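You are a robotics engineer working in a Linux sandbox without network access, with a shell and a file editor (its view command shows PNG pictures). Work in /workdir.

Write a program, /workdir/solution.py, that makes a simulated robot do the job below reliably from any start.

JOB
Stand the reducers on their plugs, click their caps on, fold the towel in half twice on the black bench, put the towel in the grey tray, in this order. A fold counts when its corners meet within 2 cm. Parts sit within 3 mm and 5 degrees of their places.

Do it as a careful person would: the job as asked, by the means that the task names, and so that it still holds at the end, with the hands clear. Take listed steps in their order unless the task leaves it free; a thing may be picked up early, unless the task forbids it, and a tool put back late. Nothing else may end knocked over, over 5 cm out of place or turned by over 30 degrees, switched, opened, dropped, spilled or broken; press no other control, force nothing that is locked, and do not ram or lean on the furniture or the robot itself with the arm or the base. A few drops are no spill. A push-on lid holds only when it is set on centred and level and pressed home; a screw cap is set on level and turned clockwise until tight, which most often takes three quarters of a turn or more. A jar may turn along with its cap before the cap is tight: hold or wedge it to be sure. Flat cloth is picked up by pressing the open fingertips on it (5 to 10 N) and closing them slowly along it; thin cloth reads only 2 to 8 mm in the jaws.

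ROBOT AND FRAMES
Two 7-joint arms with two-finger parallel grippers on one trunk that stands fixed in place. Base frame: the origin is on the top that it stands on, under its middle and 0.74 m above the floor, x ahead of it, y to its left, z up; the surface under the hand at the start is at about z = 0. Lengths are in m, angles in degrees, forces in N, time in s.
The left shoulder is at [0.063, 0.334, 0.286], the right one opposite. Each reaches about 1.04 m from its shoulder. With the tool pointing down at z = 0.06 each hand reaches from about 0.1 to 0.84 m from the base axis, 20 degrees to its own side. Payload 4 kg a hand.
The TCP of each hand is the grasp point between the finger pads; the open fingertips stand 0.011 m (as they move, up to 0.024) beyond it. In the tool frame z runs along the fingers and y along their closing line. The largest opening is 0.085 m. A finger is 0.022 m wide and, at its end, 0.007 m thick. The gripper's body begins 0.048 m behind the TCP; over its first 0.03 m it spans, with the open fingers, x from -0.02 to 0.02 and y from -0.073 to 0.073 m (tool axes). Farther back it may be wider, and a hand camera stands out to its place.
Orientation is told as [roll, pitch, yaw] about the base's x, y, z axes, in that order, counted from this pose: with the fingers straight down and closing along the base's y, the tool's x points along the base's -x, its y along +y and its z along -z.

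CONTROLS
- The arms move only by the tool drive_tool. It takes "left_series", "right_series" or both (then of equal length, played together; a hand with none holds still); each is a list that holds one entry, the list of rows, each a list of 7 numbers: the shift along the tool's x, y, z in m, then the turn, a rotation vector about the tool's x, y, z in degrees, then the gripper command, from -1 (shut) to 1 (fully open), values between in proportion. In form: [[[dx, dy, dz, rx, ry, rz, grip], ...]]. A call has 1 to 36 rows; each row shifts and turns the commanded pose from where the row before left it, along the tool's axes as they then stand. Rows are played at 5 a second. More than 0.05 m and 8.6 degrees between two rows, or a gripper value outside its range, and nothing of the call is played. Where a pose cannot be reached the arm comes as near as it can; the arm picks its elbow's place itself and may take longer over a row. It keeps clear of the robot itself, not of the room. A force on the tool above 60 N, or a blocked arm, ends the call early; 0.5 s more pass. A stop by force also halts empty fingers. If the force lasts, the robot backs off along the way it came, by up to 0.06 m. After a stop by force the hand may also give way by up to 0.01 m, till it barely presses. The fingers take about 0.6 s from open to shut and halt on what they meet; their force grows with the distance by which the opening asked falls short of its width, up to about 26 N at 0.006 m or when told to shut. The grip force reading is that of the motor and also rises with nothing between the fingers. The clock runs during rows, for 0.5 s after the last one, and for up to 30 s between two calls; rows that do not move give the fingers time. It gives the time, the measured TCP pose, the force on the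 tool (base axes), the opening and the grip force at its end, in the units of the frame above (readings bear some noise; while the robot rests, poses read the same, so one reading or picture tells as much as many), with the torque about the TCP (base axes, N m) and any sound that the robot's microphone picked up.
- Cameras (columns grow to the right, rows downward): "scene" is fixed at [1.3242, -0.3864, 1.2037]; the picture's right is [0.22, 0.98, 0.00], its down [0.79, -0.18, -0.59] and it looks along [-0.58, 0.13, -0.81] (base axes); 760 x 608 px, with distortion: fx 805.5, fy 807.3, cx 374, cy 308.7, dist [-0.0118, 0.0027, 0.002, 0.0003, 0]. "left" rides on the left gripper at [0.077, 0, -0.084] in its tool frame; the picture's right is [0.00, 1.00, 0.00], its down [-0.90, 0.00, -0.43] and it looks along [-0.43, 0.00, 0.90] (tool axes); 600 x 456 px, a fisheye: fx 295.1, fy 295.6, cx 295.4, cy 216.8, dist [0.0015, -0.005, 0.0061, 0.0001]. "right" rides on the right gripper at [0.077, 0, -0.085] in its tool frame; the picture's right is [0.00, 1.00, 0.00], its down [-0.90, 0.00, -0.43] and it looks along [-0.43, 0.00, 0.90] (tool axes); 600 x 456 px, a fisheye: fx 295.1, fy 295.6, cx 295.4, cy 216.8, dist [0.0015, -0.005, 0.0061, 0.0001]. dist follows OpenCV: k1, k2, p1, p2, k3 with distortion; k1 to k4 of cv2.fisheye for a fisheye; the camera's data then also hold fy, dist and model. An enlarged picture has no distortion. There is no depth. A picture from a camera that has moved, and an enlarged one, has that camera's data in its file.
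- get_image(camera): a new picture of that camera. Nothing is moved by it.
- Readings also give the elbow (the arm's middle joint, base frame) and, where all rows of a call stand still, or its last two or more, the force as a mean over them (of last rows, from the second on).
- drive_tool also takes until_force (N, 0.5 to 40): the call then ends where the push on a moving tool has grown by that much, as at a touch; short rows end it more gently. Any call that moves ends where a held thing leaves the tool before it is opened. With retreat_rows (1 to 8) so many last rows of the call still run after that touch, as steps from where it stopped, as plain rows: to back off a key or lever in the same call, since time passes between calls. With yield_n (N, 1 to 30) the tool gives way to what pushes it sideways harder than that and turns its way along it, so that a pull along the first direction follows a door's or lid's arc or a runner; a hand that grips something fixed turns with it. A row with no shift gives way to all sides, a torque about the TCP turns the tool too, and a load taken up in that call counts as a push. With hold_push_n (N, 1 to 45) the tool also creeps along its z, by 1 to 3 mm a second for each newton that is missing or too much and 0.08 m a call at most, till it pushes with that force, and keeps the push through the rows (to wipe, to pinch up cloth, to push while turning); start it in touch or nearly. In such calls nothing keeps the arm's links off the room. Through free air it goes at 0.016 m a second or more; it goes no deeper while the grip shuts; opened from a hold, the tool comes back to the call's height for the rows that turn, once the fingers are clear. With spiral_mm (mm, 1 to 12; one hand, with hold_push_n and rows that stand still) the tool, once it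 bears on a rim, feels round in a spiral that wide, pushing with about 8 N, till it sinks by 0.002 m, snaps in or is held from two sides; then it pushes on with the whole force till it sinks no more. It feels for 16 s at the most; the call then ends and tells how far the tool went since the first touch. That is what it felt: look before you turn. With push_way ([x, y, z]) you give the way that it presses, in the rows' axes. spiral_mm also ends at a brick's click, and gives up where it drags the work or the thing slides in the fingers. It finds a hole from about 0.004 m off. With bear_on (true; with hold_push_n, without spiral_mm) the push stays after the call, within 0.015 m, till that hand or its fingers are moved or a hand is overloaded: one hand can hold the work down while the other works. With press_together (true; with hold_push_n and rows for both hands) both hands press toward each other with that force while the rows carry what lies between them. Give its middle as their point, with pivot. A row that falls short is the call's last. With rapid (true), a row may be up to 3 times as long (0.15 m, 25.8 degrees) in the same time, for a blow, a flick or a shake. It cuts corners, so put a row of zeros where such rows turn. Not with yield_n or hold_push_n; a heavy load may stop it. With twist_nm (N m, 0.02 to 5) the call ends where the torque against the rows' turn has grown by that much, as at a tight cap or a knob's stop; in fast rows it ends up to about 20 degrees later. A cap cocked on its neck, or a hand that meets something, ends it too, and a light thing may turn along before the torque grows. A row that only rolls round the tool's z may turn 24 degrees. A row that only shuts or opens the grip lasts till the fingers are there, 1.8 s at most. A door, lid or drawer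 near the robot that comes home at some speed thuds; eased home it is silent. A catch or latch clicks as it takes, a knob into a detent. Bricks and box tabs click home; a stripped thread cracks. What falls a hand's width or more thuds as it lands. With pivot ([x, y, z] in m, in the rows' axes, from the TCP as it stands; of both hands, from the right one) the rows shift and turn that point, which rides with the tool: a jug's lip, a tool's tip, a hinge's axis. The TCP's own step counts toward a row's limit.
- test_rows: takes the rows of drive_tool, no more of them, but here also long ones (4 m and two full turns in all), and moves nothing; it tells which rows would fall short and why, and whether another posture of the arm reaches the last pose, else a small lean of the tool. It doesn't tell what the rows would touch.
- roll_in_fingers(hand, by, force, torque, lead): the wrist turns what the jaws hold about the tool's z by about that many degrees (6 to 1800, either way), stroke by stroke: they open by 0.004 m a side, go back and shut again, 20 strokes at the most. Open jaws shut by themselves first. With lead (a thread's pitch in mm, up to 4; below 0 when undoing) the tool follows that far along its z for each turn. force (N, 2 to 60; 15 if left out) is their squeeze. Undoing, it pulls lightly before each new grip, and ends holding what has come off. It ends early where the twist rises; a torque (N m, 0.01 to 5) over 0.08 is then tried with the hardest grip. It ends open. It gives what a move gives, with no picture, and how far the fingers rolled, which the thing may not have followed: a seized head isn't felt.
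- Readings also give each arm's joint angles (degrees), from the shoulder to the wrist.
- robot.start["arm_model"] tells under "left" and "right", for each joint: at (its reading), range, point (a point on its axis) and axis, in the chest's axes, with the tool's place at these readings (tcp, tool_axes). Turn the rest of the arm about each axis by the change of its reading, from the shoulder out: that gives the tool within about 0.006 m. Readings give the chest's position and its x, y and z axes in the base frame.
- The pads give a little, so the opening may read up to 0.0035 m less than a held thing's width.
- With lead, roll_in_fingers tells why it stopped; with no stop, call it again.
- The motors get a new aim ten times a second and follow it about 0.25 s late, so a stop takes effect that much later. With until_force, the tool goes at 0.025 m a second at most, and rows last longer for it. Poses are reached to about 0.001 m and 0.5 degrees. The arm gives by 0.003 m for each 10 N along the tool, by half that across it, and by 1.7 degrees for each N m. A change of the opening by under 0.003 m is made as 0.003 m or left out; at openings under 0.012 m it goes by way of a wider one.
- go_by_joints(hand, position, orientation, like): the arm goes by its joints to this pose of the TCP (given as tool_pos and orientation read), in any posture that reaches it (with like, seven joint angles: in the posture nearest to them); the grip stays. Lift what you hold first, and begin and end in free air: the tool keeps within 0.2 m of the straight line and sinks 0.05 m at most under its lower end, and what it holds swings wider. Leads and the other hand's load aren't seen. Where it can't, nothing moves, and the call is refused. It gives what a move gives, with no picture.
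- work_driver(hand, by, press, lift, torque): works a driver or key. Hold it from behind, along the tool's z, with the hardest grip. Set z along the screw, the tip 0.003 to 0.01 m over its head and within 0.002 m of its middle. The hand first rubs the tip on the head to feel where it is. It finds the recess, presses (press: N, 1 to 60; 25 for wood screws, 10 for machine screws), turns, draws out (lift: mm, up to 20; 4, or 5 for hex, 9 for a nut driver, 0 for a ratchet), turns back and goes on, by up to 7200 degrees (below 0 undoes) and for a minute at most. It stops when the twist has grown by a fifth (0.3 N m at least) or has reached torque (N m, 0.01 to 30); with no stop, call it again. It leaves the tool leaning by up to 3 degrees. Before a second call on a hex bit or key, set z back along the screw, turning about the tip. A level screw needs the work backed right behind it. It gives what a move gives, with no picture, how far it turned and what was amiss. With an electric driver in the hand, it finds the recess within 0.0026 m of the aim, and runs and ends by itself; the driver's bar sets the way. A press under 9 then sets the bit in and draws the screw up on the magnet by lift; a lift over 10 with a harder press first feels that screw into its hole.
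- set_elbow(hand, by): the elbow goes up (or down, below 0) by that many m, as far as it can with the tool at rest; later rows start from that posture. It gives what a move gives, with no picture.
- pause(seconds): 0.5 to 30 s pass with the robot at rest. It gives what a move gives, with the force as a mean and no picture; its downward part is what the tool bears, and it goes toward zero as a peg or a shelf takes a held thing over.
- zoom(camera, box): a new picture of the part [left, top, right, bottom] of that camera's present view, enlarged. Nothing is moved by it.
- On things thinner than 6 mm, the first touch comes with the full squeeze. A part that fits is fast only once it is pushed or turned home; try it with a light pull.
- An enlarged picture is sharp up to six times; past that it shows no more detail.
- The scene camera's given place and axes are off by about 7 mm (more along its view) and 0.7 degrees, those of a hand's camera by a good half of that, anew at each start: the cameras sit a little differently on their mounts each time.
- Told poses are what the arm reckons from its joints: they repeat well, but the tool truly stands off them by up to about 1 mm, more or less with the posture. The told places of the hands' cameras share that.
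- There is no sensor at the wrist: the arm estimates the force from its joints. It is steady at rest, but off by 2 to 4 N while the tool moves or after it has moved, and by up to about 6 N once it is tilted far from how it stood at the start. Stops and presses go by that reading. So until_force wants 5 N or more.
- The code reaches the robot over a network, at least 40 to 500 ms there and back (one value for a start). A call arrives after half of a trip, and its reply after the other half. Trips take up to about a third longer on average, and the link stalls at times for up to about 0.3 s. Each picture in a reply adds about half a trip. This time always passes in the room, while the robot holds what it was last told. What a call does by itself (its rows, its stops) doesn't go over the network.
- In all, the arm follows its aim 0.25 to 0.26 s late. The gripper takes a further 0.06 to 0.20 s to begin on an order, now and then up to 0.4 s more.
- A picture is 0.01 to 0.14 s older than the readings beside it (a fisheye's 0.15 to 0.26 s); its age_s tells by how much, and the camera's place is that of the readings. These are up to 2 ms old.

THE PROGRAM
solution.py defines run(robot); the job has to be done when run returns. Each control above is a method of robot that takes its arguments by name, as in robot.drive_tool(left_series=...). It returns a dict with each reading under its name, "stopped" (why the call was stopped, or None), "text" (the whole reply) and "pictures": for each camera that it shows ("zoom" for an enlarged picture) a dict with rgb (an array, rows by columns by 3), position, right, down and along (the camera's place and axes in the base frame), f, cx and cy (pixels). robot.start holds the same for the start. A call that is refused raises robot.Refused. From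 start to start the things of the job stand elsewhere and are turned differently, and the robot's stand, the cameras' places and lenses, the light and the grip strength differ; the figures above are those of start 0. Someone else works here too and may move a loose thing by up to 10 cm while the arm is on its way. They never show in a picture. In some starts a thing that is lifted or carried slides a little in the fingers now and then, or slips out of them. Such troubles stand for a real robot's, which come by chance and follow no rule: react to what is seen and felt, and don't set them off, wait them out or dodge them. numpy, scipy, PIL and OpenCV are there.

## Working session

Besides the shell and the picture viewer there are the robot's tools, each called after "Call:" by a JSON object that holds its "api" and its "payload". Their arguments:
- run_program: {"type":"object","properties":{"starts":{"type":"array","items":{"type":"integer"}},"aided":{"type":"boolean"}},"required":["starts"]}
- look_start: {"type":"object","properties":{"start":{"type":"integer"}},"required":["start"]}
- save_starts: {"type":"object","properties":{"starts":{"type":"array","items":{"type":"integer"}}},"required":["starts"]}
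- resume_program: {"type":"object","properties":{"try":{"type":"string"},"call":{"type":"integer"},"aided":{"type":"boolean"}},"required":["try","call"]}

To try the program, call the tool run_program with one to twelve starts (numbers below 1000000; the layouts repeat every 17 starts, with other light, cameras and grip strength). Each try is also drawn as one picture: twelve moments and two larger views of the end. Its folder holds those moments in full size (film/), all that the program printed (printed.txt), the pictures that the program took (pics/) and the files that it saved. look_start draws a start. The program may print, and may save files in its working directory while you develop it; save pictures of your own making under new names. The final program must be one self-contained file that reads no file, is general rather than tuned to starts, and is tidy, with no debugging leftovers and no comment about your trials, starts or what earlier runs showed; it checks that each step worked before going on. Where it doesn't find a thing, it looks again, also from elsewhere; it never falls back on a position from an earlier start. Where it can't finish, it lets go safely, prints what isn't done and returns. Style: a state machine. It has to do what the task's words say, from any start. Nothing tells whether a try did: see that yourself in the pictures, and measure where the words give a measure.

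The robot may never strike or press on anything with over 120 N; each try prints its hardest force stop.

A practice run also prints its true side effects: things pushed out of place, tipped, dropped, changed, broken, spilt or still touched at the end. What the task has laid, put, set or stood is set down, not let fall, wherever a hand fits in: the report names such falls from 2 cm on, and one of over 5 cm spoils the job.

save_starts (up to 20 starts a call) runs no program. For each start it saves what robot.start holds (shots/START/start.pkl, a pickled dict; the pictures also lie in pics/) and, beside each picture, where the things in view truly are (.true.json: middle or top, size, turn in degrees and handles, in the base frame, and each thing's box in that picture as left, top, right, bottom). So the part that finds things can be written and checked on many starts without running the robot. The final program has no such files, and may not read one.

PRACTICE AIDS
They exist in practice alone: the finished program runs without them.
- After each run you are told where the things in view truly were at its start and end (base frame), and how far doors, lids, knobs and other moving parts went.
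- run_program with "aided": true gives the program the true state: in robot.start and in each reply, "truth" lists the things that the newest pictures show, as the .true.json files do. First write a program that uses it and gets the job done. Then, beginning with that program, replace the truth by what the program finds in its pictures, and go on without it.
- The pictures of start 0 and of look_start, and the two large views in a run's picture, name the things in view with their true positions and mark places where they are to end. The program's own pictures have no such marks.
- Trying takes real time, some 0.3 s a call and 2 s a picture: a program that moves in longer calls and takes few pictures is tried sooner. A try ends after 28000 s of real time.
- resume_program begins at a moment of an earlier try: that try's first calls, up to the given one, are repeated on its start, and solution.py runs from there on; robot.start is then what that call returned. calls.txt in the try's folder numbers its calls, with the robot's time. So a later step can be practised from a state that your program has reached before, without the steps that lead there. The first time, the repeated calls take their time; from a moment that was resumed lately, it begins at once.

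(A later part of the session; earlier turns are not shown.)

View /workdir/view/t.png

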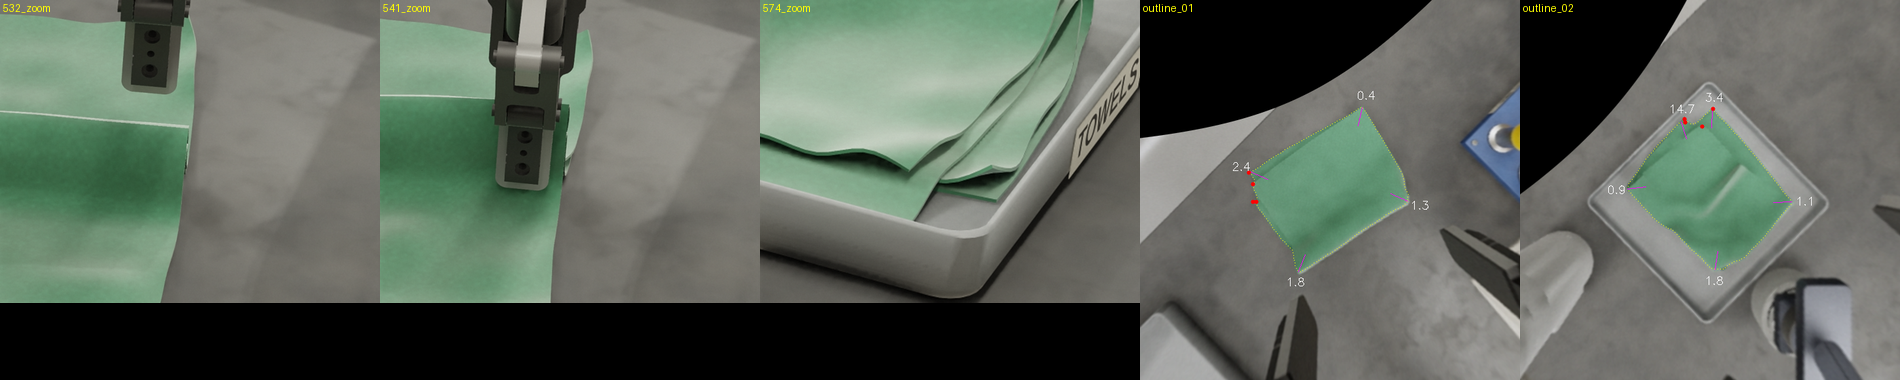

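```bash
cd /workdir; ls dev dev/src; wc -l dev/src/*.py; cat dev/src/00_head.py dev/src/05_dbg.py dev/src/10_view.py
```

```text
dev:
base.py
build.sh
bx.sh
cam0.py
crop.py
e1.py
e10.py
e11.py
e12.py
e13.py
e14.py
e15.py
e16.py
e17.py
e18.py
e19.py
e2.py
e20.py
e21.py
e22.py
e23.py
e24.py
e25.py
e26.py
e3.py
e4.py
e5.py
e6.py
e7.py
e8.py
e9.py
exp_fit.py
geo_fit.py
h0.py
h1.py
hx.py
last.sh
lib.py
mk.py
res.sh
show.py
src
src_bak1
st_082_start102.py
st_082_start108.py
st_082_start112.py
st_082_start113.py
summ.py
t_draw.py
t_find.py
t_gap.py
t_green.py
t_lay.py
t_map.py
t_out.py
t_stow.py
t_tray.py
tile.py
x.pkl
x1.py
x10.py
x11.py
x12.py
x13.py
x14.py
x15.py
x16.py
x17.py
x2.py
x3.py
x4.py
x5.py
x6.py
x7.py
x7lib.py
x8.py
x9.py
xl.py

dev/src:
00_head.py
05_dbg.py
10_view.py
20_things.py
22_bench.py
25_cloth.py
30_body.py
40_fit.py
50_towel.py
60_fold.py
80_job.py
   117 dev/src/00_head.py
    35 dev/src/05_dbg.py
   218 dev/src/10_view.py
   266 dev/src/20_things.py
    54 dev/src/22_bench.py
    93 dev/src/25_cloth.py
   352 dev/src/30_body.py
   300 dev/src/40_fit.py
   337 dev/src/50_towel.py
   331 dev/src/60_fold.py
   218 dev/src/80_job.py
  2321 total
"""Fits reducers and dust caps on their plate, then folds the towel twice and lays it in the tray.

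Lengths are in metres, angles in degrees and places in the robot's base frame. A pose of a hand is
[x, y, z, yaw, lean, side]: the TCP, its turn about the vertical, and its tilt about the closing
line (lean) and across it (side).
"""
import itertools
from dataclasses import dataclass, field

import cv2
import numpy as np
from scipy import ndimage
from scipy.optimize import least_squares, minimize
from scipy.spatial.transform import Rotation

HANDS = ("left", "right")
UP = np.array([0.0, 0.0, 1.0])
TOOL_DOWN = np.diag([-1.0, 1.0, -1.0])
OPEN = 0.085
CAMERA_PLACE = np.array([0.077, 0.0, -0.085])


class Trouble(Exception):
    """A step has not worked; the state machine decides how to go on."""


# ---------------------------------------------------------------- geometry

def fellow(hand):
    return HANDS[1 - HANDS.index(hand)]


def norm(v):
    return np.linalg.norm(v, axis=-1)


def unit(v):
    v = np.asarray(v, float)
    return v / np.maximum(norm(v), 1e-9)[..., None]


def heading(degrees):
    angle = np.radians(degrees)
    return np.stack([np.cos(angle), np.sin(angle)], -1)


def bearing(v):
    v = np.asarray(v, float)
    return np.degrees(np.arctan2(v[..., 1], v[..., 0]))


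def across(v):
    """The plane vector turned by a quarter turn to the left."""
    v = np.asarray(v, float)
    return np.stack([-v[..., 1], v[..., 0]], -1)


def wrap(degrees):
    return (degrees + 180.0) % 360.0 - 180.0


def at_height(xy, z):
    xy = np.asarray(xy, float)[..., :2]
    return np.concatenate([xy, np.broadcast_to(z, xy.shape[:-1])[..., None]], -1)


def grid(*axes):
    return np.stack(np.meshgrid(*axes, indexing="ij"), -1)


def ring(count):
    return heading(np.arange(count) * 360.0 / count)


def tool_axes(pose):
    """The tool's axes, as columns, of one pose or an array of them."""
    pose = np.asarray(pose, float)
    flat = pose.reshape(-1, 6)
    turn = Rotation.from_rotvec(flat[:, 3:4] * UP, degrees=True).as_matrix()
    tilt = Rotation.from_rotvec(flat[:, [5, 4, 3]] * [1, 1, 0], degrees=True).as_matrix()
    return (turn @ TOOL_DOWN @ tilt).reshape(pose.shape[:-1] + (3, 3))


def tool_angles(axes):
    """Yaw, lean and side of a tool with these axes."""
    whole = Rotation.from_matrix(TOOL_DOWN @ axes)
    quat = whole.as_quat()
    twist = 2 * np.arctan2(quat[2], quat[3])
    side, lean, _ = (Rotation.from_rotvec(-twist * UP) * whole).as_rotvec(degrees=True)
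    return np.array([wrap(-np.degrees(twist)), lean, side])


def shifted(pose, by):
    pose = np.array(pose, float)
    pose[..., :np.shape(by)[-1]] += by
    return pose


def advanced(pose, by):
    """The pose moved along its own fingers."""
    pose = np.array(pose, float)
    pose[..., :3] += by * tool_axes(pose)[..., 2]
    return pose


def raised(pose, z):
    pose = np.array(pose, float)
    pose[..., 2] = z
    return pose


def tip_reach(width):
    """How far the fingertips stand beyond the TCP at this opening."""
    return np.interp(width, [0, 0.018, 0.035, 0.046, 0.055, 0.07, 0.085],
                     [0.0239, 0.0242, 0.0232, 0.0217, 0.02, 0.0162, 0.0106])


def dbg(*args):
    def fmt(a):
        if isinstance(a, (list, tuple)): return '[' + ' '.join(fmt(b) for b in a) + ']'
        if isinstance(a, np.ndarray): return fmt(a.tolist()) if a.ndim else fmt(a.item())
        if isinstance(a, (float, np.floating)): return ('%.3f' if abs(a) < 1 else '%.1f') % a
        return str(a)
    with open('dbg.txt', 'a') as f: f.write(' '.join(fmt(a) for a in args) + '\n')




import time as _time
_T0 = _time.time()
def dbg_clock(): return _time.time() - _T0
def dbg_cloth(body, what, camera='scene'):
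    r = body.robot.get_image(camera=camera)
    t = [x for x in r.get('truth', []) if x['name'] == 'towel']
    if not t: return
    t = t[0]; c = _C[0] = np.array(t['own_corners'])
    dbg('    [%s]' % what, c, 'sides', norm(c - np.roll(c, -1, 0)), 'diag', norm(c[:2] - c[2:]), 'open', t.get('lies_open'), 'top', t.get('top_z'), 'MAX %.0f %.0f' % (1e3 * norm(c[:, None] - c).max(), 1e3 * norm(c[:, None, :2] - c[:, :2]).max()))
_N = [0]
def dbg_outline(outline):
    _N[0] += 1
    view = outline.view; plan = Plan.around(outline.middle, 0.28, 0.001)
    im = np.ascontiguousarray(np.uint8(np.dstack(plan.lay(view, 0.003, *np.moveaxis(view.rgb, -1, 0)))))
    px = lambda p: np.int32(np.round(plan.cell(p)[..., ::-1]))
    for p, h in zip(px(outline.points[::2]), outline.hidden[::2]): im[np.clip(p[1], 0, 559), np.clip(p[0], 0, 559)] = (255, 0, 0) if h else (255, 255, 0)
    tips = outline.tips()
    for t in tips: cv2.line(im, tuple(px(t.place)), tuple(px(t.place + 0.027 * t.inward)), (255, 0, 255))
    im = np.ascontiguousarray(im[::-1, ::-1])
    for t in tips: cv2.putText(im, '%.1f' % t.flaw, tuple(559 - px(t.place - 0.018 * t.inward) + [-12, 5]), 0, 0.55, (255, 255, 255), 1)
    for k, c in enumerate(_C[0] if _C[0] is not None else []): cv2.circle(im, tuple(559 - px(c)), 3, (255, 0, 0), -1)
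    cv2.imwrite('outline_%02d.png' % _N[0], im[..., ::-1])
    dbg('  outline', _N[0], 'area %.3f' % (outline.area / 0.115), 'hidden', int(outline.hidden.sum()), [(t.place, t.flaw) for t in tips[:6]])
_C = [None]
# ---------------------------------------------------------------- pictures

class View:
    """A picture, its camera and the colour measures that the finders work on."""

    def __init__(self, picture, camera, tool=None):
        self.camera = camera
        self.tool = tool
        self.rgb = picture["rgb"]
        self.told_place = np.array(picture["position"], float)
        u, _, vt = np.linalg.svd(np.array([picture[k] for k in ("right", "down", "along")], float))
        self.told_axes = u @ vt
        self.focal = np.array([picture["f"], picture.get("fy", picture["f"])])
        self.centre = np.array([picture["cx"], picture["cy"]])
        self.fisheye = picture.get("model") == "fisheye"
        self.dist = np.array(picture.get("dist", np.zeros(5)), float)
        self.mount(np.zeros(6))
        self.clear = self._clear_part()
        self._measure_colours()

    def mount(self, error):
        """Correct the told camera by a shift and a turn in its own axes."""
        self.place = self.told_place + error[:3] @ self.told_axes
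        self.axes = cv2.Rodrigues(np.array(error[3:], float))[0].T @ self.told_axes
        return self

    def _bent(self, q):
        """Where the lens puts the camera-frame directions q, in focal lengths."""
        k = self.dist
        if self.fisheye:
            radius = np.hypot(q[..., 0], q[..., 1]) + 1e-12
            angle = np.arctan2(radius, q[..., 2])
            bend = np.polyval([k[3], k[2], k[1], k[0], 1], np.minimum(angle, 1.4) ** 2)
            return q[..., :2] * (angle * bend / radius)[..., None]
        depth = np.maximum(q[..., 2], 1e-3)
        x, y = q[..., 0] / depth, q[..., 1] / depth
        r2 = np.minimum(x * x + y * y, 3.0)
        bend = np.polyval([k[4], k[1], k[0], 1], r2)
        return np.stack([x * bend + 2 * k[2] * x * y + k[3] * (r2 + 2 * x * x),
                         y * bend + k[2] * (r2 + 2 * y * y) + 2 * k[3] * x * y], -1)

    def project(self, points):
        return self._bent((np.asarray(points, float) - self.place) @ self.axes.T) * self.focal + self.centre

    def rays(self, pixels):
        wanted = (np.asarray(pixels, float) - self.centre) / self.focal
        guess = wanted
        for _ in range(4):
            if self.fisheye:
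                angle = norm(guess)
                q = at_height(unit(guess) * np.sin(angle)[..., None], np.cos(angle))
            else:
                q = at_height(guess, 1.0)
            guess = guess + wanted - self._bent(q)
        return unit(q) @ self.axes

    def on_level(self, pixels, z):
        """Where the rays of these pixels meet the level z."""
        rays = self.rays(pixels)
        return (self.place + rays * ((z - self.place[2]) / np.minimum(rays[..., 2], -0.02))[..., None])[..., :2]

    def read(self, image, pixels, outside=0.0):
        """The image's values at these pixels."""
        pixels = np.asarray(pixels, float)
        flat = pixels.reshape(-1, 2).T[::-1]
        return ndimage.map_coordinates(image, flat, output=np.float32, order=1, cval=outside).reshape(pixels.shape[:-1])

    def shows(self, points):
        return self.read(self.clear, self.project(points)) > 0.99

    def pixel_size(self, point):
        return norm(point - self.place) / self.focal[0]

    def _clear_part(self):
        """Ones where the picture shows the room, zeros at its border and on the camera's own hand."""
        clear = np.zeros(self.rgb.shape[:2], np.uint8)
        clear[3:-3, 3:-3] = 1
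        if self.fisheye:
            rows, columns = np.indices(clear.shape)
            clear[np.hypot(columns - self.centre[0], rows - self.centre[1]) > 1.03 * self.focal[0]] = 0
        if self.tool is not None:
            place, axes, width = self.tool
            gap, tip = width / 2, tip_reach(width)
            pad = [(gap - 0.002, tip + 0.003), (gap + 0.010, tip + 0.003), (gap + 0.016, tip - 0.04), (gap - 0.002, tip - 0.04)]
            link = [(gap - 0.001, tip - 0.042), (gap + 0.03, tip - 0.036), (gap / 2 + 0.055, -0.08), (gap / 2, -0.075)]
            palm = [(0.0, -0.06), (0.03, -0.06), (0.06, -0.12), (0.0, -0.12)]
            for sign, (outline, half) in itertools.product((-1, 1), ((pad, 0.014), (link, 0.02), (palm, 0.022))):
                corners = np.array([(x, sign * y, z) for y, z in outline for x in (-half, half)])
                hull = cv2.convexHull(self.project(place + corners @ axes.T).round().astype(np.int32))
                cv2.fillConvexPoly(clear, hull, 0)
        return clear

    def _measure_colours(self):
        """Brightness and four colour measures, free of the picture's colour cast."""
        rgb = cv2.GaussianBlur(self.rgb.astype(np.float32), (0, 0), 0.6) + 6
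        some = rgb[::4, ::4][self.clear[::4, ::4] > 0]
        some = some[(some.min(1) > 35) & (some.max(1) < 250)]
        shares = some / some.mean(1, keepdims=True)
        grey = np.ones(3)
        for spread in (0.2, 0.1, 0.05):
            near = shares[norm(shares - grey) < spread]
            grey = np.median(near, 0) if len(near) > 50 else grey
        r, g, b = np.moveaxis(rgb / grey.astype(np.float32), -1, 0)
        self.bright = (r + g + b) / 3
        level = self.bright + 15
        self.colours = {"red": (r - g - np.maximum(g - b, 0)) / level,
                        "yellow": (np.minimum(r, g) - b - np.abs(r - g) / 2) / level,
                        "green": (g - np.maximum(r, b - 0.3 * np.maximum(b - r, 0))) / level,
                        "blue": (b - np.maximum(r, 2 * g - b)) / level,
                        "pale": (r - b) / level,
                        "bright": np.log(level)}


class Plan:
    """A grid on the bench, on which pictures are laid out as seen from above."""

    def __init__(self, low, high, step):
        self.low, self.step = np.array(low, float), step
        self.places = grid(np.arange(low[0], high[0], step), np.arange(low[1], high[1], step))

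    @classmethod
    def around(cls, middle, half, step):
        return cls(np.array(middle[:2]) - half, np.array(middle[:2]) + half, step)

    def lay(self, view, z, *images):
        pixels = view.project(at_height(self.places, z)).astype(np.float32)
        return [cv2.remap(np.asarray(image, np.float32), pixels, None, cv2.INTER_LINEAR) for image in images]

    def place(self, cells):
        return self.low + np.asarray(cells, float) * self.step

    def cell(self, places):
        return (np.asarray(places, float)[..., :2] - self.low) / self.step

    def read(self, image, places, outside=0.0):
        cells = self.cell(places)
        values = ndimage.map_coordinates(image, cells.reshape(-1, 2).T, output=np.float32, order=1, cval=outside)
        return values.reshape(cells.shape[:-1])

    def peaks(self, score, least, apart):
        size = 2 * int(apart / self.step) + 1
        tops = (score >= cv2.dilate(score, np.ones((size, size), np.uint8))) & (score > least)
        return sorted(((float(score[tuple(c)]), self.place(c)) for c in np.argwhere(tops)), key=lambda peak: -peak[0])

    def ring_match(self, image, valid, radius, sign, soft):
        """For every cell, the share of a circle round it along which the image has an edge.

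        The sign is 1 for a rise outward, -1 for a fall and 0 for either; soft is the
        slope per cell that counts as half an edge.
        """
        slopes = [cv2.Sobel(image, cv2.CV_32F, dx, dy, scale=0.125) for dx, dy in ((0, 1), (1, 0))]
        size = np.hypot(*slopes)
        gx, gy = (slope * (valid > 0.99) / (size + soft) for slope in slopes)
        reach = int(radius / self.step) + 3
        offsets = grid(*[np.arange(-reach, reach + 1.0)] * 2)
        weight = np.exp(-0.5 * ((norm(offsets) - radius / self.step) / 0.7) ** 2)
        nx, ny = np.moveaxis(unit(offsets), -1, 0)
        if sign:
            terms = ((gx, sign * nx), (gy, sign * ny))
        else:
            scale = 1 / np.maximum(np.hypot(gx, gy), 1e-6)
            terms = (((gx * gx - gy * gy) * scale, nx * nx - ny * ny), (2 * gx * gy * scale, 2 * nx * ny))
        return sum(cv2.filter2D(part.astype(np.float32), -1, kernel * weight / weight.sum()) for part, kernel in terms)


@dataclass
class Edges:
    """Points of a model's outline, and the edges that a picture shows beside them."""
    view: View
    points: np.ndarray
    normals: np.ndarray
    pixels: np.ndarray
    sought: int

    def misses(self, points):
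        """Pixels by which the model's points miss their edges when they stand at these places."""
        return np.sum((self.view.project(points) - self.pixels) * self.normals, -1)


def find_edges(view, measure, sign, points, places, normals, reach):
    """Seek an edge of a colour measure within reach pixels of each model point, along its normal."""
    steps = np.arange(-reach - 1.5, reach + 1.6, 0.5)
    start = view.project(places)
    line = start[:, None] + normals[:, None] * steps[:, None]
    visible = view.read(view.clear, line).min(1) > 0.99
    slope = ndimage.gaussian_filter1d(view.read(view.colours[measure], line), 1.3, axis=1, order=1)
    slope = slope * sign if sign else np.abs(slope)
    best = 2 + (slope * np.exp(-0.5 * (steps / (1.2 * reach)) ** 2))[:, 2:-2].argmax(1)
    before, top, after = (slope[np.arange(len(best)), best + k] for k in (-1, 0, 1))
    offset = steps[best] + np.clip(0.25 * (before - after) / np.minimum(before - 2 * top + after, -1e-9), -0.5, 0.5)
    good = visible & (top > 0.012) & (np.abs(offset) < reach)
    return Edges(view, points[good], normals[good], (start + normals * offset[:, None])[good], int(visible.sum()))


def round_outline(view, circles, foot, axes):
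    """Points and normals of the outline of a round body, given by (radius, height) circles."""
    points = np.concatenate([at_height(radius * ring(96), height) for radius, height in circles])
    normals = ring(40)
    return points[np.argmax(view.project(foot + points @ axes.T) @ normals.T, 0)], normals


def fit_edges(edges, placed, guess, spread):
    """The parameters that lay the outlines on their edges, and the share of the outlines that then fits.

    placed(parameters, points) tells where model points stand; spread is how far each
    parameter is expected to lie from the guess.
    """
    guess, spread = np.asarray(guess, float), np.asarray(spread, float)

    def misses(parameters):
        return np.concatenate([e.misses(placed(parameters, e.points)) for e in edges])

    steps = least_squares(lambda s: np.r_[misses(guess + s * spread), 0.5 * s], np.zeros(len(guess)),
                          loss="soft_l1", f_scale=0.4, max_nfev=20).x
    found = guess + steps * spread
    return found, np.sum(np.abs(misses(found)) < 1.2) / max(sum(e.sought for e in edges), 30)
```

```bash
cd /workdir; cat dev/src/60_fold.py dev/src/80_job.py
```

```text
SHAPES = (np.array([0.393, 0.2935]), np.array([0.294, 0.196]), np.array([0.198, 0.151]))
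TWO_LAYERS = (0.0034, 0.0065)
SWEEP, STOW_BITE, STOW_GATHER = 0.013, 0.03, 0.014


class Folder:
    """Spreads the towel, folds it and draws it into the tray."""

    def __init__(self, body, room):
        self.body, self.room = body, room
        self.cloth = Cloth(body, room)
        self.outline = None
        self.expected = on_bench(self.cloth.home, 0.12 * SQUARE + [0.0, 0.14])
        self.folds = 0
        self.laid_by = np.zeros((0, 2))

    # ------------------------------------------------------------ seeing it

    def look(self, hand, spare):
        """The towel's outline, seen from above where it is expected, with so much to spare."""
        places = self.expected + 1.4 * spare * unit(self.expected - self.expected.mean(0))
        return Outline.find(self.room.look_over(hand, places), 0.002 + 0.0015 * self.folds)

    def survey(self):
        """Look at the whole towel, with both hands off it."""
        self.room.park("left")
        for spare in (0.025, 0.04, 0.06, 0.12):
            outline = self.look("right", spare)
            seen = outline or Outline.find(self.body.view("scene"))
            if seen is not None:
                points = seen.points + 0.05 * seen.hidden[:, None] * unit(seen.points - seen.middle)
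                self.expected = points[(points @ ring(12).T).argmax(0)]
            if outline is not None and not outline.hidden.any():
                break
        if outline is None or in_frame(self.room.brink, outline.points)[:, 1].max() < 0.0:
            raise Trouble("the towel isn't seen on the bench")
        self.outline = outline
        dbg_cloth(self.body, 'survey')
        dbg_outline(outline)

    def misfit(self):
        """By how much the outline's sides differ from those that the towel should have by now, and how blunt each corner is."""
        corners, stray = self.outline.quadrangle()
        sides = norm(np.roll(corners, -1, 0) - corners) - np.tile(SHAPES[self.folds], 2)
        diagonals = norm(corners[:2] - corners[2:])
        blunt = -self.outline.covers(corners)
        dbg('  shape', self.folds, 'sides', sides * 1e3, 'skew', (diagonals[0] - diagonals[1]) * 1e3, 'stray', stray * 1e3, 'blunt', blunt * 1e3, corners)
        return max(stray, np.abs(sides).max() / 1.5, abs(diagonals[0] - diagonals[1]) / 2), blunt

    def in_tray(self):
        return np.abs(in_frame(self.room.tray, self.outline.points)).max() < TRAY_HALF

    def check_unmoved(self, hand, pinch):
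        """See from the hand that hovers over a pinch that the towel still lies as it did."""
        seen = Outline.find(self.body.view(hand), 0.002 + 0.0015 * self.folds)
        if seen is not None:
            heaped = not self.folds and self.outline.area < 0.8 * SHAPES[0].prod()
            near = seen.points[~seen.hidden & (norm(seen.points - pinch.place) < (0.03 if heaped else 0.2))][::3]
            beyond = np.percentile(-self.outline.covers(near), 75) if len(near) else 0.0
            dbg('  unmoved?', hand, beyond * 1e3, seen.covers(pinch.end)[0] * 1e3, len(near))
            if beyond < (0.02 if heaped else 0.012) and seen.covers(pinch.end)[0] > 0.0:
                return
        raise Trouble("the towel is no longer where it was")

    # ------------------------------------------------------------ taking and laying it

    def take(self, pinches, poses):
        """Make these pinches; a hand that gets no cloth tries again, wider and farther in."""
        body, cloth = self.body, self.cloth
        cloth.hover(pinches, poses)
        for hand in poses:
            self.check_unmoved(hand, pinches[hand])
        for _ in range(3):
            got = cloth.pinch(pinches, poses)
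            for hand in poses:
                dbg_cloth(self.body, 'pinch', hand)
            poses = {hand: pose for hand, pose in poses.items() if hand not in got}
            if not poses:
                return
            for hand in poses:
                pinch = pinches[hand]
                inward = heading(pinch.closing) if pinch.drift else unit(self.outline.middle - pinch.place)
                pinch.opening += 0.008
                pinch.drift += 0.004 * bool(pinch.drift)
                poses[hand] = shifted(poses[hand], 0.003 * inward)
            body.move({hand: shifted(pose, [0, 0, 0.03]) for hand, pose in poses.items()}, openings={hand: pinches[hand].opening for hand in poses})
        raise Trouble("the fingers get no hold of the towel")

    def lay(self, drape, sense=None):
        """Lay the cloth that both hands hold: from above in this sense, or else over the bench's front edge."""
        cloth = self.cloth
        cost, end, spans = cloth.plan_lay(drape, cloth.turns, sense) if sense else cloth.plan_edge_lay(drape, cloth.turns)
        dbg('  lay', cost, end, drape.gap)
        self.expected = on_bench(end, drape.corners)
        self.laid_by = np.array([cloth.pair_tips(spans[-1], hand)[:2] for hand in HANDS])
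        cloth.lay(spans, 0.1 if sense else 0.08)

    def put_down(self):
        """Lay whatever the hands still hold of the towel on the bench, and let it go."""
        body, room, cloth = self.body, self.room, self.cloth
        cloth.hands = cloth.held_by()
        keeper = max(cloth.hands, key=lambda hand: min(room.gaps(hand, body.pose(hand), 0.0)), default=None) if cloth.under_way else None
        for hand in HANDS:
            if hand != keeper and body.opening[hand] < 0.02:
                cloth.release([hand], 0.05)
        if keeper:
            room.ease(keeper)
            self.draw_out(keeper, 0.012)
            cloth.release([keeper], 0.05)
        cloth.under_way = False

    # ------------------------------------------------------------ spreading it

    def take_tip(self, hands, worth):
        """Pinch the outline's best tip with one of these hands; returns that hand."""
        body, cloth = self.body, self.cloth
        options = []
        for tip, hand in itertools.product(self.outline.tips(), hands):
            other = body.pose(fellow(hand)) if cloth.hands else self.room.park_pose(fellow(hand))
            options += [(strain / 3 - worth(tip, hand, pose), tip, hand, pose)
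                        for pose, strain in cloth.pinch_poses(hand, Pinch.at_tip(tip), other) if strain < 100]
        if not options:
            raise Trouble("no tip of the towel can be reached")
        cost, tip, hand, pose = min(options, key=lambda option: option[0])
        dbg('  tip', hand, tip.place, tip.flaw, cost, pose)
        if not cloth.hands:
            self.room.park(fellow(hand))
        self.take({hand: Pinch.at_tip(tip)}, {hand: pose})
        return hand

    def draw_out(self, hand, height):
        """Let the towel hang from this hand and lay it out lengthwise; the hand ends at this height, still holding it."""
        body, cloth, home = self.body, self.cloth, self.cloth.home
        self.room.park(fellow(hand))
        way = SIDES[hand] * heading(home[2])
        start = home[:2] - way * min((0.13, 0.08, 0.03), key=lambda back: max(body.tilt(hand, at_height(home[:2] - back * way, 0.47)), 40) - back)
        yaws = home[2] + 90.0 + 180.0 * np.arange(-2, 3)
        yaw = yaws[np.abs(yaws - body.middle_yaw(hand, home)).argmin()]
        cloth.hang(hand, at_height(start, 0.47), yaw)
        dbg_cloth(body, 'hung')
        cloth.draw(hand, [at_height(start + (0.4 if height > 0.08 else 0.3) * way, height)], [yaw])
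        cloth.under_way = height > 0.08
        self.expected = start + 0.1 * way + (SQUARE * [0.17, 0.11]) @ np.array([way, across(way)])

    def look_while_holding(self, holder):
        self.outline = self.look(fellow(holder), 0.02)
        if self.outline is None:
            raise Trouble("the towel isn't seen")
        dbg_cloth(self.body, 'held')
        dbg_outline(self.outline)

    def take_any_tip(self):
        """Take the heap by a tip that stands out of it; returns the hand that has it."""
        return self.take_tip(HANDS, lambda tip, hand, pose: norm(tip.place - self.outline.middle) / 0.04 - min(tip.flaw, 4.0))

    def take_far_end(self, holder):
        """With the free hand, take the end of the drawn-out towel that is farthest from the other, which is a corner."""
        def worth(tip, hand, pose):
            wound = pose[3] - self.body.middle_yaw(hand, self.cloth.home)
            return norm(tip.place - self.body.tips(holder)[:2]) / 0.015 - min(tip.flaw, 4.0) - (wound / 120) ** 4

        self.look_while_holding(holder)
        self.take_tip([fellow(holder)], worth)

    def lay_by_diagonal(self):
        """Lay the towel down by the two far ends that the hands hold, so that its other corners show."""
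        gap = min(self.cloth.span()[4] + 0.04, 0.42)
        self.lay(Drape.of(gap, 0.25, 0.02, gap + 0.05, 0.22), -1)

    def edge_doubt(self, first, second):
        """How unlike the ends of one edge these tips are, with the towel to the left of the way from the first to the second."""
        chord = second.place - first.place
        short = SHAPES[0] - norm(chord)
        slants = np.abs(wrap(bearing([first.inward, second.inward]) - bearing(chord) - [45, 135]))
        return np.where(short > 0, short / 0.015, -short / 0.006).min() + np.sum(np.minimum([first.flaw, second.flaw], 3.0) + (slants / 18) ** 2)

    def plan_edge(self, first, second, poses, flip=False):
        """The strain, the drape and the sense of a lay by the edge between these tips, which the hands pinch at these poses."""
        chord = second.place - first.place
        width, length = SHAPES[0][::1 if norm(chord) > 0.33 else -1]
        lead = BITE / np.sqrt(2)
        drape = Drape.of(min(width, norm(chord) + 0.012) - 2 * lead - 0.003, length - lead - 0.004, lead, width, width, to_fold=True)
        sense = np.sign((poses["right"] - poses["left"])[:2] @ chord) * (-1 if flip else 1)
        return self.cloth.plan_lay(drape, self.cloth.turns_of(poses), sense)[0], drape, sense

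    def take_neighbour(self, holder):
        """With the free hand, take a corner next to the one that the other holds; returns the drape and the sense of their lay."""
        body, cloth, hand = self.body, self.cloth, fellow(holder)
        self.look_while_holding(holder)
        held, plans = body.tips(holder)[:2], []
        for tip, side in itertools.product(self.outline.tips(), (1, -1)):
            inward = heading(bearing(tip.place - held) + 49 * side)
            ends = (Tip(held - BITE * inward, inward, 0.0), tip)[::side]
            doubt = self.edge_doubt(*ends)
            for pose, strain in cloth.pinch_poses(hand, Pinch.at_tip(tip), body.pose(holder)) if doubt < 4.5 else ():
                if strain < 100:
                    lay, drape, sense = self.plan_edge(*ends, {holder: body.pose(holder), hand: pose})
                    dbg('  neighbour', tip.place, norm(ends[0].place - ends[1].place), 'doubt', doubt, 'strain', strain, 'lay', lay, sense)
                    plans.append((doubt + (strain + lay) / 4, tip, pose, drape, sense))
        if not plans or min(plan[0] for plan in plans) > 24:
            return None
        _, tip, pose, drape, sense = min(plans, key=lambda plan: plan[0])
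        self.take({hand: Pinch.at_tip(tip)}, {hand: pose})
        return drape, sense

    def take_edge(self, flip, shun):
        """Take the towel by the best of its edges; returns the drape and the sense of the lay. Tips that it was last laid by count shun against."""
        edges = [(self.edge_doubt(*ends), ends) for ends in itertools.permutations(self.outline.tips(), 2)]
        edges = [(doubt + shun * sum(np.any(norm(self.laid_by - tip.place) < 0.06) for tip in ends), ends) for doubt, ends in edges if doubt < 6.5]
        best = 24.0, None
        for doubt, ends in sorted(edges, key=lambda edge: edge[0])[:4]:
            for strain, pinches, poses in self.cloth.pair_options([Pinch.at_tip(tip) for tip in ends])[:3]:
                if doubt + strain / 4 < best[0]:
                    lay, drape, sense = self.plan_edge(*ends, poses, flip)
                    dbg('  edge', ends[0].place, ends[1].place, norm(ends[0].place - ends[1].place), 'doubt', doubt, 'strain', strain, 'lay', lay, sense)
                    if doubt + (strain + lay) / 4 < best[0]:
                        best = doubt + (strain + lay) / 4, (pinches, poses, drape, sense)
        if best[1] is None:
            return None
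        self.take(*best[1][:2])
        return best[1][2:]

    # ------------------------------------------------------------ folding it

    def smooth(self, which):
        """Stroke these corners of the towel outward, just over the cloth, and press them flat."""
        body, room, strokes = self.body, self.room, []
        corners, level = self.long_middles(), 0.002 + 0.002 * 2 ** self.folds
        for k in which:
            inward = unit(unit(corners[k - 1] - corners[k]) + unit(corners[(k + 1) % 4] - corners[k]))
            press = Pinch(corners[k] + 0.01 * inward, bearing(inward), opening=0.0, level=level)
            options = [(strain, hand, pose) for hand in HANDS for pose, strain in self.cloth.pinch_poses(hand, press, room.park_pose(fellow(hand)))]
            strain, hand, pose = min(options, key=lambda option: option[0] + 10 * (option[1] == "left"))
            dbg('  stroke', k, hand, strain, pose)
            if strain < 100:
                strokes.append((hand, shifted(pose, 0.055 * inward), pose))
        for hand, start, end in sorted(strokes, key=lambda stroke: stroke[0], reverse=True):
            room.park(fellow(hand))
            room.travel(hand, shifted(start, [0, 0, 0.03]), 0.07, 0.0)
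            body.move({hand: [start, end]}, speed=0.06, rest=0)
            body.push_down(hand, 8.0, 4)
            body.lift(hand, 0.04)
        dbg_cloth(body, 'smoothed')

    def long_middles(self):
        """The outline's corners, so ordered that the first side is the long one nearest to the last fold."""
        corners = self.outline.quadrangle()[0]
        near, far = (norm(corners[k:k + 2].mean(0) - self.laid_by.mean(0)) for k in (0, 2)) if self.folds else (0, 1)
        return np.roll(corners, 2 * int(far < near), 0)

    def take_both_layers(self, pinches, poses, closed):
        """Pinch the half-folded towel: first at its closed edge, which raises a ridge in both layers, then at the open one."""
        body, cloth, hand = self.body, self.cloth, fellow(closed)
        cloth.hover(pinches, poses)
        self.take({closed: pinches[closed]}, {closed: poses[closed]})
        for aside in (0.0, 0.004, -0.004, 0.002, -0.002):
            pose = shifted(poses[hand], aside * heading(pinches[hand].closing))
            cloth.pinch(pinches, {hand: pose})
            body.stay([hand], 1)
            dbg('  layers', aside * 1e3, body.width(hand) * 1e3)
            dbg_cloth(self.body, 'pinch', hand)
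            if TWO_LAYERS[0] < body.width(hand) < TWO_LAYERS[1]:
                return
            cloth.unpinch(hand, pinches[hand], pose)
        raise Trouble("the fingers don't get both layers of the towel")

    def fold(self):
        """Lift the towel by the middles of its long sides, so that its halves hang together, and lay it down."""
        cloth, second = self.cloth, self.folds == 1
        corners = self.long_middles()
        pinches = fold_pinches(corners, (0.01, 0.024), opening=0.053, gathered=0.01, rise=0.0015) if second else fold_pinches(corners)
        length, width = SHAPES[self.folds]
        lead = 0.022 if second else 0.018
        drape = Drape.of(norm(pinches[0].place - pinches[1].place) + (-0.002 if second else 0.002), length / 2 - lead, lead, width, width, to_fold=not second)
        plans = []
        for strain, shared, poses in cloth.pair_options(pinches)[:3]:
            if not plans or strain < min(plan[0] for plan in plans):
                plans.append((strain + cloth.plan_edge_lay(drape, cloth.turns_of(poses))[0], shared, poses))
        cost, shared, poses = min(plans, key=lambda plan: plan[0])
        dbg('  fold', [p[0] for p in plans], poses['left'], poses['right'])
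        if second:
            self.take_both_layers(shared, poses, next(hand for hand in HANDS if shared[hand] is pinches[0]))
        else:
            self.take(shared, poses)
        self.lay(drape)
        cloth.release(HANDS, 0.04 if second else 0.03)
        self.folds += 1

    # ------------------------------------------------------------ putting it away

    def route(self, start, way):
        """[x, y, z, direction] of the grip that draws the folded towel from here to the tray, over its rim and into it."""
        tray = self.room.tray[:2]
        middle = on_bench(start, [-0.063, 0.0])
        shares = np.linspace(0.0, 1.0, 9)
        ways = start[2] + np.minimum(1.4 * shares, 1.0) * wrap(way - start[2])
        places = middle + shares[:, None] * (tray - 0.24 * heading(way) - middle) + 0.063 * heading(ways)
        steps = np.array([(-0.14, 0.05), (-0.05, 0.05), (0.03, 0.035), (0.068, 0.014)])
        return np.r_[np.c_[places, np.full(len(places), 0.015), ways],
                     np.c_[tray + steps[:, :1] * heading(way), steps[:, 1], np.full(len(steps), ways[-1])]]

    def stow(self):
        """Take the folded towel by its thick edge and draw it into the tray."""
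        body, room, cloth = self.body, self.room, self.cloth
        corners = self.long_middles()
        outward = -across(unit(corners[1] - corners[0]))
        start = np.r_[corners[:2].mean(0) - (STOW_BITE - STOW_GATHER / 2) * outward, bearing(outward)]
        pinch = Pinch(start[:2] + SWEEP * outward, start[2] + 180, opening=STOW_GATHER + 2 * SWEEP, gathered=STOW_GATHER, level=0.006, drift=SWEEP, rise=0.001)
        rim = border(Drape.of(0.0, 0.14, 0.012, 0.2, 0.2).corners)
        plans = []
        for hand in HANDS:
            away = room.park_pose(fellow(hand))
            for (pose, strain), way in itertools.product(cloth.pinch_poses(hand, pinch, away), room.tray[2] + np.arange(0, 360, 90)):
                route = self.route(start, way)
                clear = room.clearance(on_bench(route[:9, None, [0, 1, 3]], rim)).min()
                route[:, 3] += pose[3] - start[2]
                poses = body.holding_poses(hand, route[:, :3], route[:, 3])
                cost = strain + room.strain(hand, poses, 0.04, other=away).max() + norm(poses[:, 4:]).max() / 4 + 600 * max(0.02 - clear, 0)
                plans.append((cost + abs(wrap(way - start[2])) / 90, hand, pose, route))
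        cost, hand, pose, route = min(plans, key=lambda plan: plan[0])
        dbg('  stow', sorted(p[0] for p in plans)[:3], hand, pose, route[-1])
        room.park(fellow(hand))
        self.take({hand: pinch}, {hand: pose})
        cloth.draw(hand, route[:9, :3], route[:9, 3], speed=0.08)
        dbg_cloth(body, 'lined')
        cloth.draw(hand, route[9:, :3], route[9:, 3], speed=0.08)
        cloth.under_way = False
        cloth.release([hand], 0.04)
        self.expected = on_bench(room.tray, TRAY_HALF * SQUARE)


# ---------------------------------------------------------------- the state machine

MOST_TROUBLES = {"survey": 3, "fitting": 8, "measure": 3, "towel": 8}
MOST_LAYS = 12
TOLERANCES = (0.007, 0.01, 0.008)


class Job:
    """Each state is a method that returns the name of the next one."""

    def __init__(self, robot):
        self.robot = robot
        self.body = Body(robot)
        self.room = Room(self.body)
        self.fitter = Fitter(self.body, self.room)
        self.folder = None
        self.stage = "survey"
        self.troubles = dict.fromkeys(MOST_TROUBLES, 0)
        self.seat = self.kind = self.fit_pose = self.holder = None
        self.lays = self.edge_lays = 0
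        self.smoothed = False

    def run(self, state="survey"):
        while state != "done":
            dbg('== %s %.0f (%.0f)' % (state, self.body.reading['time'], dbg_clock()))
            try:
                state = getattr(self, state)()
            except (Trouble, self.robot.Refused) as trouble:
                dbg('TROUBLE', state, trouble, self.body.reading['stopped'], self.body.sounds[-60:])
                self.troubles[self.stage] += 1
                if self.troubles[self.stage] > MOST_TROUBLES[self.stage]:
                    return
                if self.stage == "fitting":
                    state = "regain" if state in ("fit", "click", "regain") else "choose"
                elif self.stage == "towel":
                    state = "put_down"

    # ------------------------------------------------------------ reducers and caps

    def survey(self):
        body, room, fitter = self.body, self.room, self.fitter
        scene, left = (body.view(camera, self.robot.start["pictures"][camera]) for camera in ("scene", "left"))
        room.plate = find_plate(scene)
        room.leaflet, _ = find_leaflet(scene)
        for hand in HANDS:
            body.elbow_up(hand)
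        room.park("left")
        views = fitter.calibrate()
        leaflet, match = find_leaflet(views[0])
        dbg('leaflet', room.leaflet, leaflet, match)
        if match > 3:
            room.leaflet = leaflet
        fitter.note(views[0], room.plate, 0.45)
        patch = on_bench(room.plate, [-0.32, 0.1])
        view = room.look("right", patch, 0.28)
        fitter.note_heap(view)
        fitter.note(view, patch, 0.45)
        for other in (scene, left):
            mount = calibrate_on_parts(other, find_parts(other, Plan(*BENCH_PART, 0.0015)), fitter.loose)
            dbg(other.camera, mount * 1e3 if mount is not None else None)
            if mount is not None:
                body.mounts[other.camera] = mount
        fitter.note(scene.mount(body.mounts["scene"]), room.plate, 0.6)
        room.tray, match = find_tray(scene)
        dbg('tray', room.tray, match)
        dbg(len(fitter.loose), [(p.kind.name, p.place) for p in fitter.loose])
        self.stage = "fitting"
        return "choose"

    def choose(self):
        seats = self.fitter.seats
        self.seat = next((seat for state in (BARE, COVERED, STOOD) for seat in range(len(SEATS)) if seats[seat] == state), None)
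        if self.seat is None:
            return "inspect"
        self.kind = (CAPS if seats[self.seat] else REDUCERS)[SEATS[self.seat][0]]
        return "click" if seats[self.seat] == COVERED else "fetch"

    def fetch(self):
        if not any(part.kind == self.kind for part in self.fitter.loose):
            self.fitter.search(self.kind)
        self.fit_pose = self.fitter.pick(self.kind, self.seat)
        return "fit"

    def fit(self):
        self.fitter.fit(self.seat, self.fit_pose)
        return "choose"

    def click(self):
        self.fitter.click(self.seat)
        return "choose"

    def regain(self):
        fitter = self.fitter
        if fitter.holding():
            fitter.put_aside()
        fitter.held = None
        place = self.body.place("right")[:2]
        fitter.note(self.room.look("right", place, 0.2), place)
        fitter.read_seats(self.room.look("right", self.room.plate[:2], 0.16))
        return "choose"

    def inspect(self):
        self.fitter.read_seats(self.room.look("right", self.room.plate[:2], 0.16))
        if min(self.fitter.seats) < CLICKED:
            raise Trouble("a part is no longer on its seat")
        self.fitter.heap, self.fitter.loose = [], []
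        self.fitter.update_room()
        self.stage = "measure"
        return "measure"

    # ------------------------------------------------------------ the towel

    def measure(self):
        """Measure the bench's front edge and the tray, which bound the room for the towel."""
        room, again = self.room, self.troubles["measure"]
        brink, fit = find_brink(room.look("right", on_bench(room.plate, [-0.32 + 0.08 * again, 0.22]), 0.26, 30 * again), room.plate)
        dbg('brink', brink, fit)
        if fit < 0.5:
            raise Trouble("the bench's edge isn't seen")
        room.brink = brink
        self.measure_tray()
        dbg('STATE', repr(dict(brink=room.brink.tolist(), plate=room.plate.tolist(), leaflet=room.leaflet.tolist(), tray=room.tray.tolist(), mounts={k: v.round(5).tolist() for k, v in self.body.mounts.items()})))
        self.folder = Folder(self.body, room)
        self.stage = "towel"
        return "study"

    def measure_tray(self):
        room = self.room
        room.park("left")
        for height, turn in ((0.24, 0.0), (0.3, 45.0), (0.38, -45.0)):
            tray, fit = find_tray(room.look("right", room.tray[:2], height, turn))
            dbg('tray', tray, fit)
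            if fit > 0.4:
                room.tray = tray
                return
            room.tray = find_tray(self.body.view("scene"))[0]
        raise Trouble("the tray isn't seen")

    def study(self):
        """See how the towel lies; that tells what has to be done with it next."""
        folder = self.folder
        folder.survey()
        misfit, blunt = folder.misfit()
        if folder.folds and misfit > TOLERANCES[folder.folds]:
            folder.folds = self.edge_lays = 0
            misfit, blunt = folder.misfit()
        if folder.folds == 2:
            return "finish" if folder.in_tray() else "stow"
        if folder.folds == 1:
            return "fold"
        patience = 0.001 * max(self.edge_lays - 1, 0)
        if misfit < TOLERANCES[0] + patience and self.smoothed and blunt.max() < 0.011 + patience:
            return "fold"
        if misfit < 2 * TOLERANCES[0] + patience and blunt.max() < 0.04 and not self.smoothed:
            return "smooth"
        self.lays += 1
        if self.lays > MOST_LAYS:
            return "finish"
        return "lay_by_edge" if self.edge_lays < 2 or folder.outline.area > 0.6 * SHAPES[0].prod() else "take_heap"

    def lay_by_edge(self):
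        turn = self.edge_lays % 4
        plan = self.folder.take_edge(flip=turn == 2, shun=(1.0, 1.0, 0.0, 5.0)[turn])
        return self.spread(*plan) if plan else "take_heap"

    def take_heap(self):
        self.holder = self.folder.take_any_tip()
        return "lay_by_diagonal"

    def lay_by_diagonal(self):
        folder = self.folder
        self.edge_lays = 0
        folder.draw_out(self.holder, 0.09)
        folder.take_far_end(self.holder)
        folder.lay_by_diagonal()
        folder.cloth.release([self.holder])
        self.holder = fellow(self.holder)
        return "lay_by_neighbour"

    def lay_by_neighbour(self):
        plan = self.folder.take_neighbour(self.holder)
        self.lays += not plan
        return self.spread(*plan) if plan else "lay_by_diagonal" if self.lays <= MOST_LAYS else "put_down"

    def spread(self, drape, sense):
        self.folder.lay(drape, sense)
        self.folder.cloth.release(HANDS)
        self.edge_lays += 1
        self.smoothed = False
        return "study"

    def smooth(self):
        self.folder.smooth(range(4))
        self.smoothed = True
        return "study"

    def fold(self):
        self.folder.fold()
        return "study"

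    def stow(self):
        self.measure_tray()
        self.folder.stow()
        return "study"

    def put_down(self):
        self.folder.put_down()
        return "study"

    def finish(self):
        self.room.park("right")
        return "done"


def run(robot):
    Job(robot).run()
```

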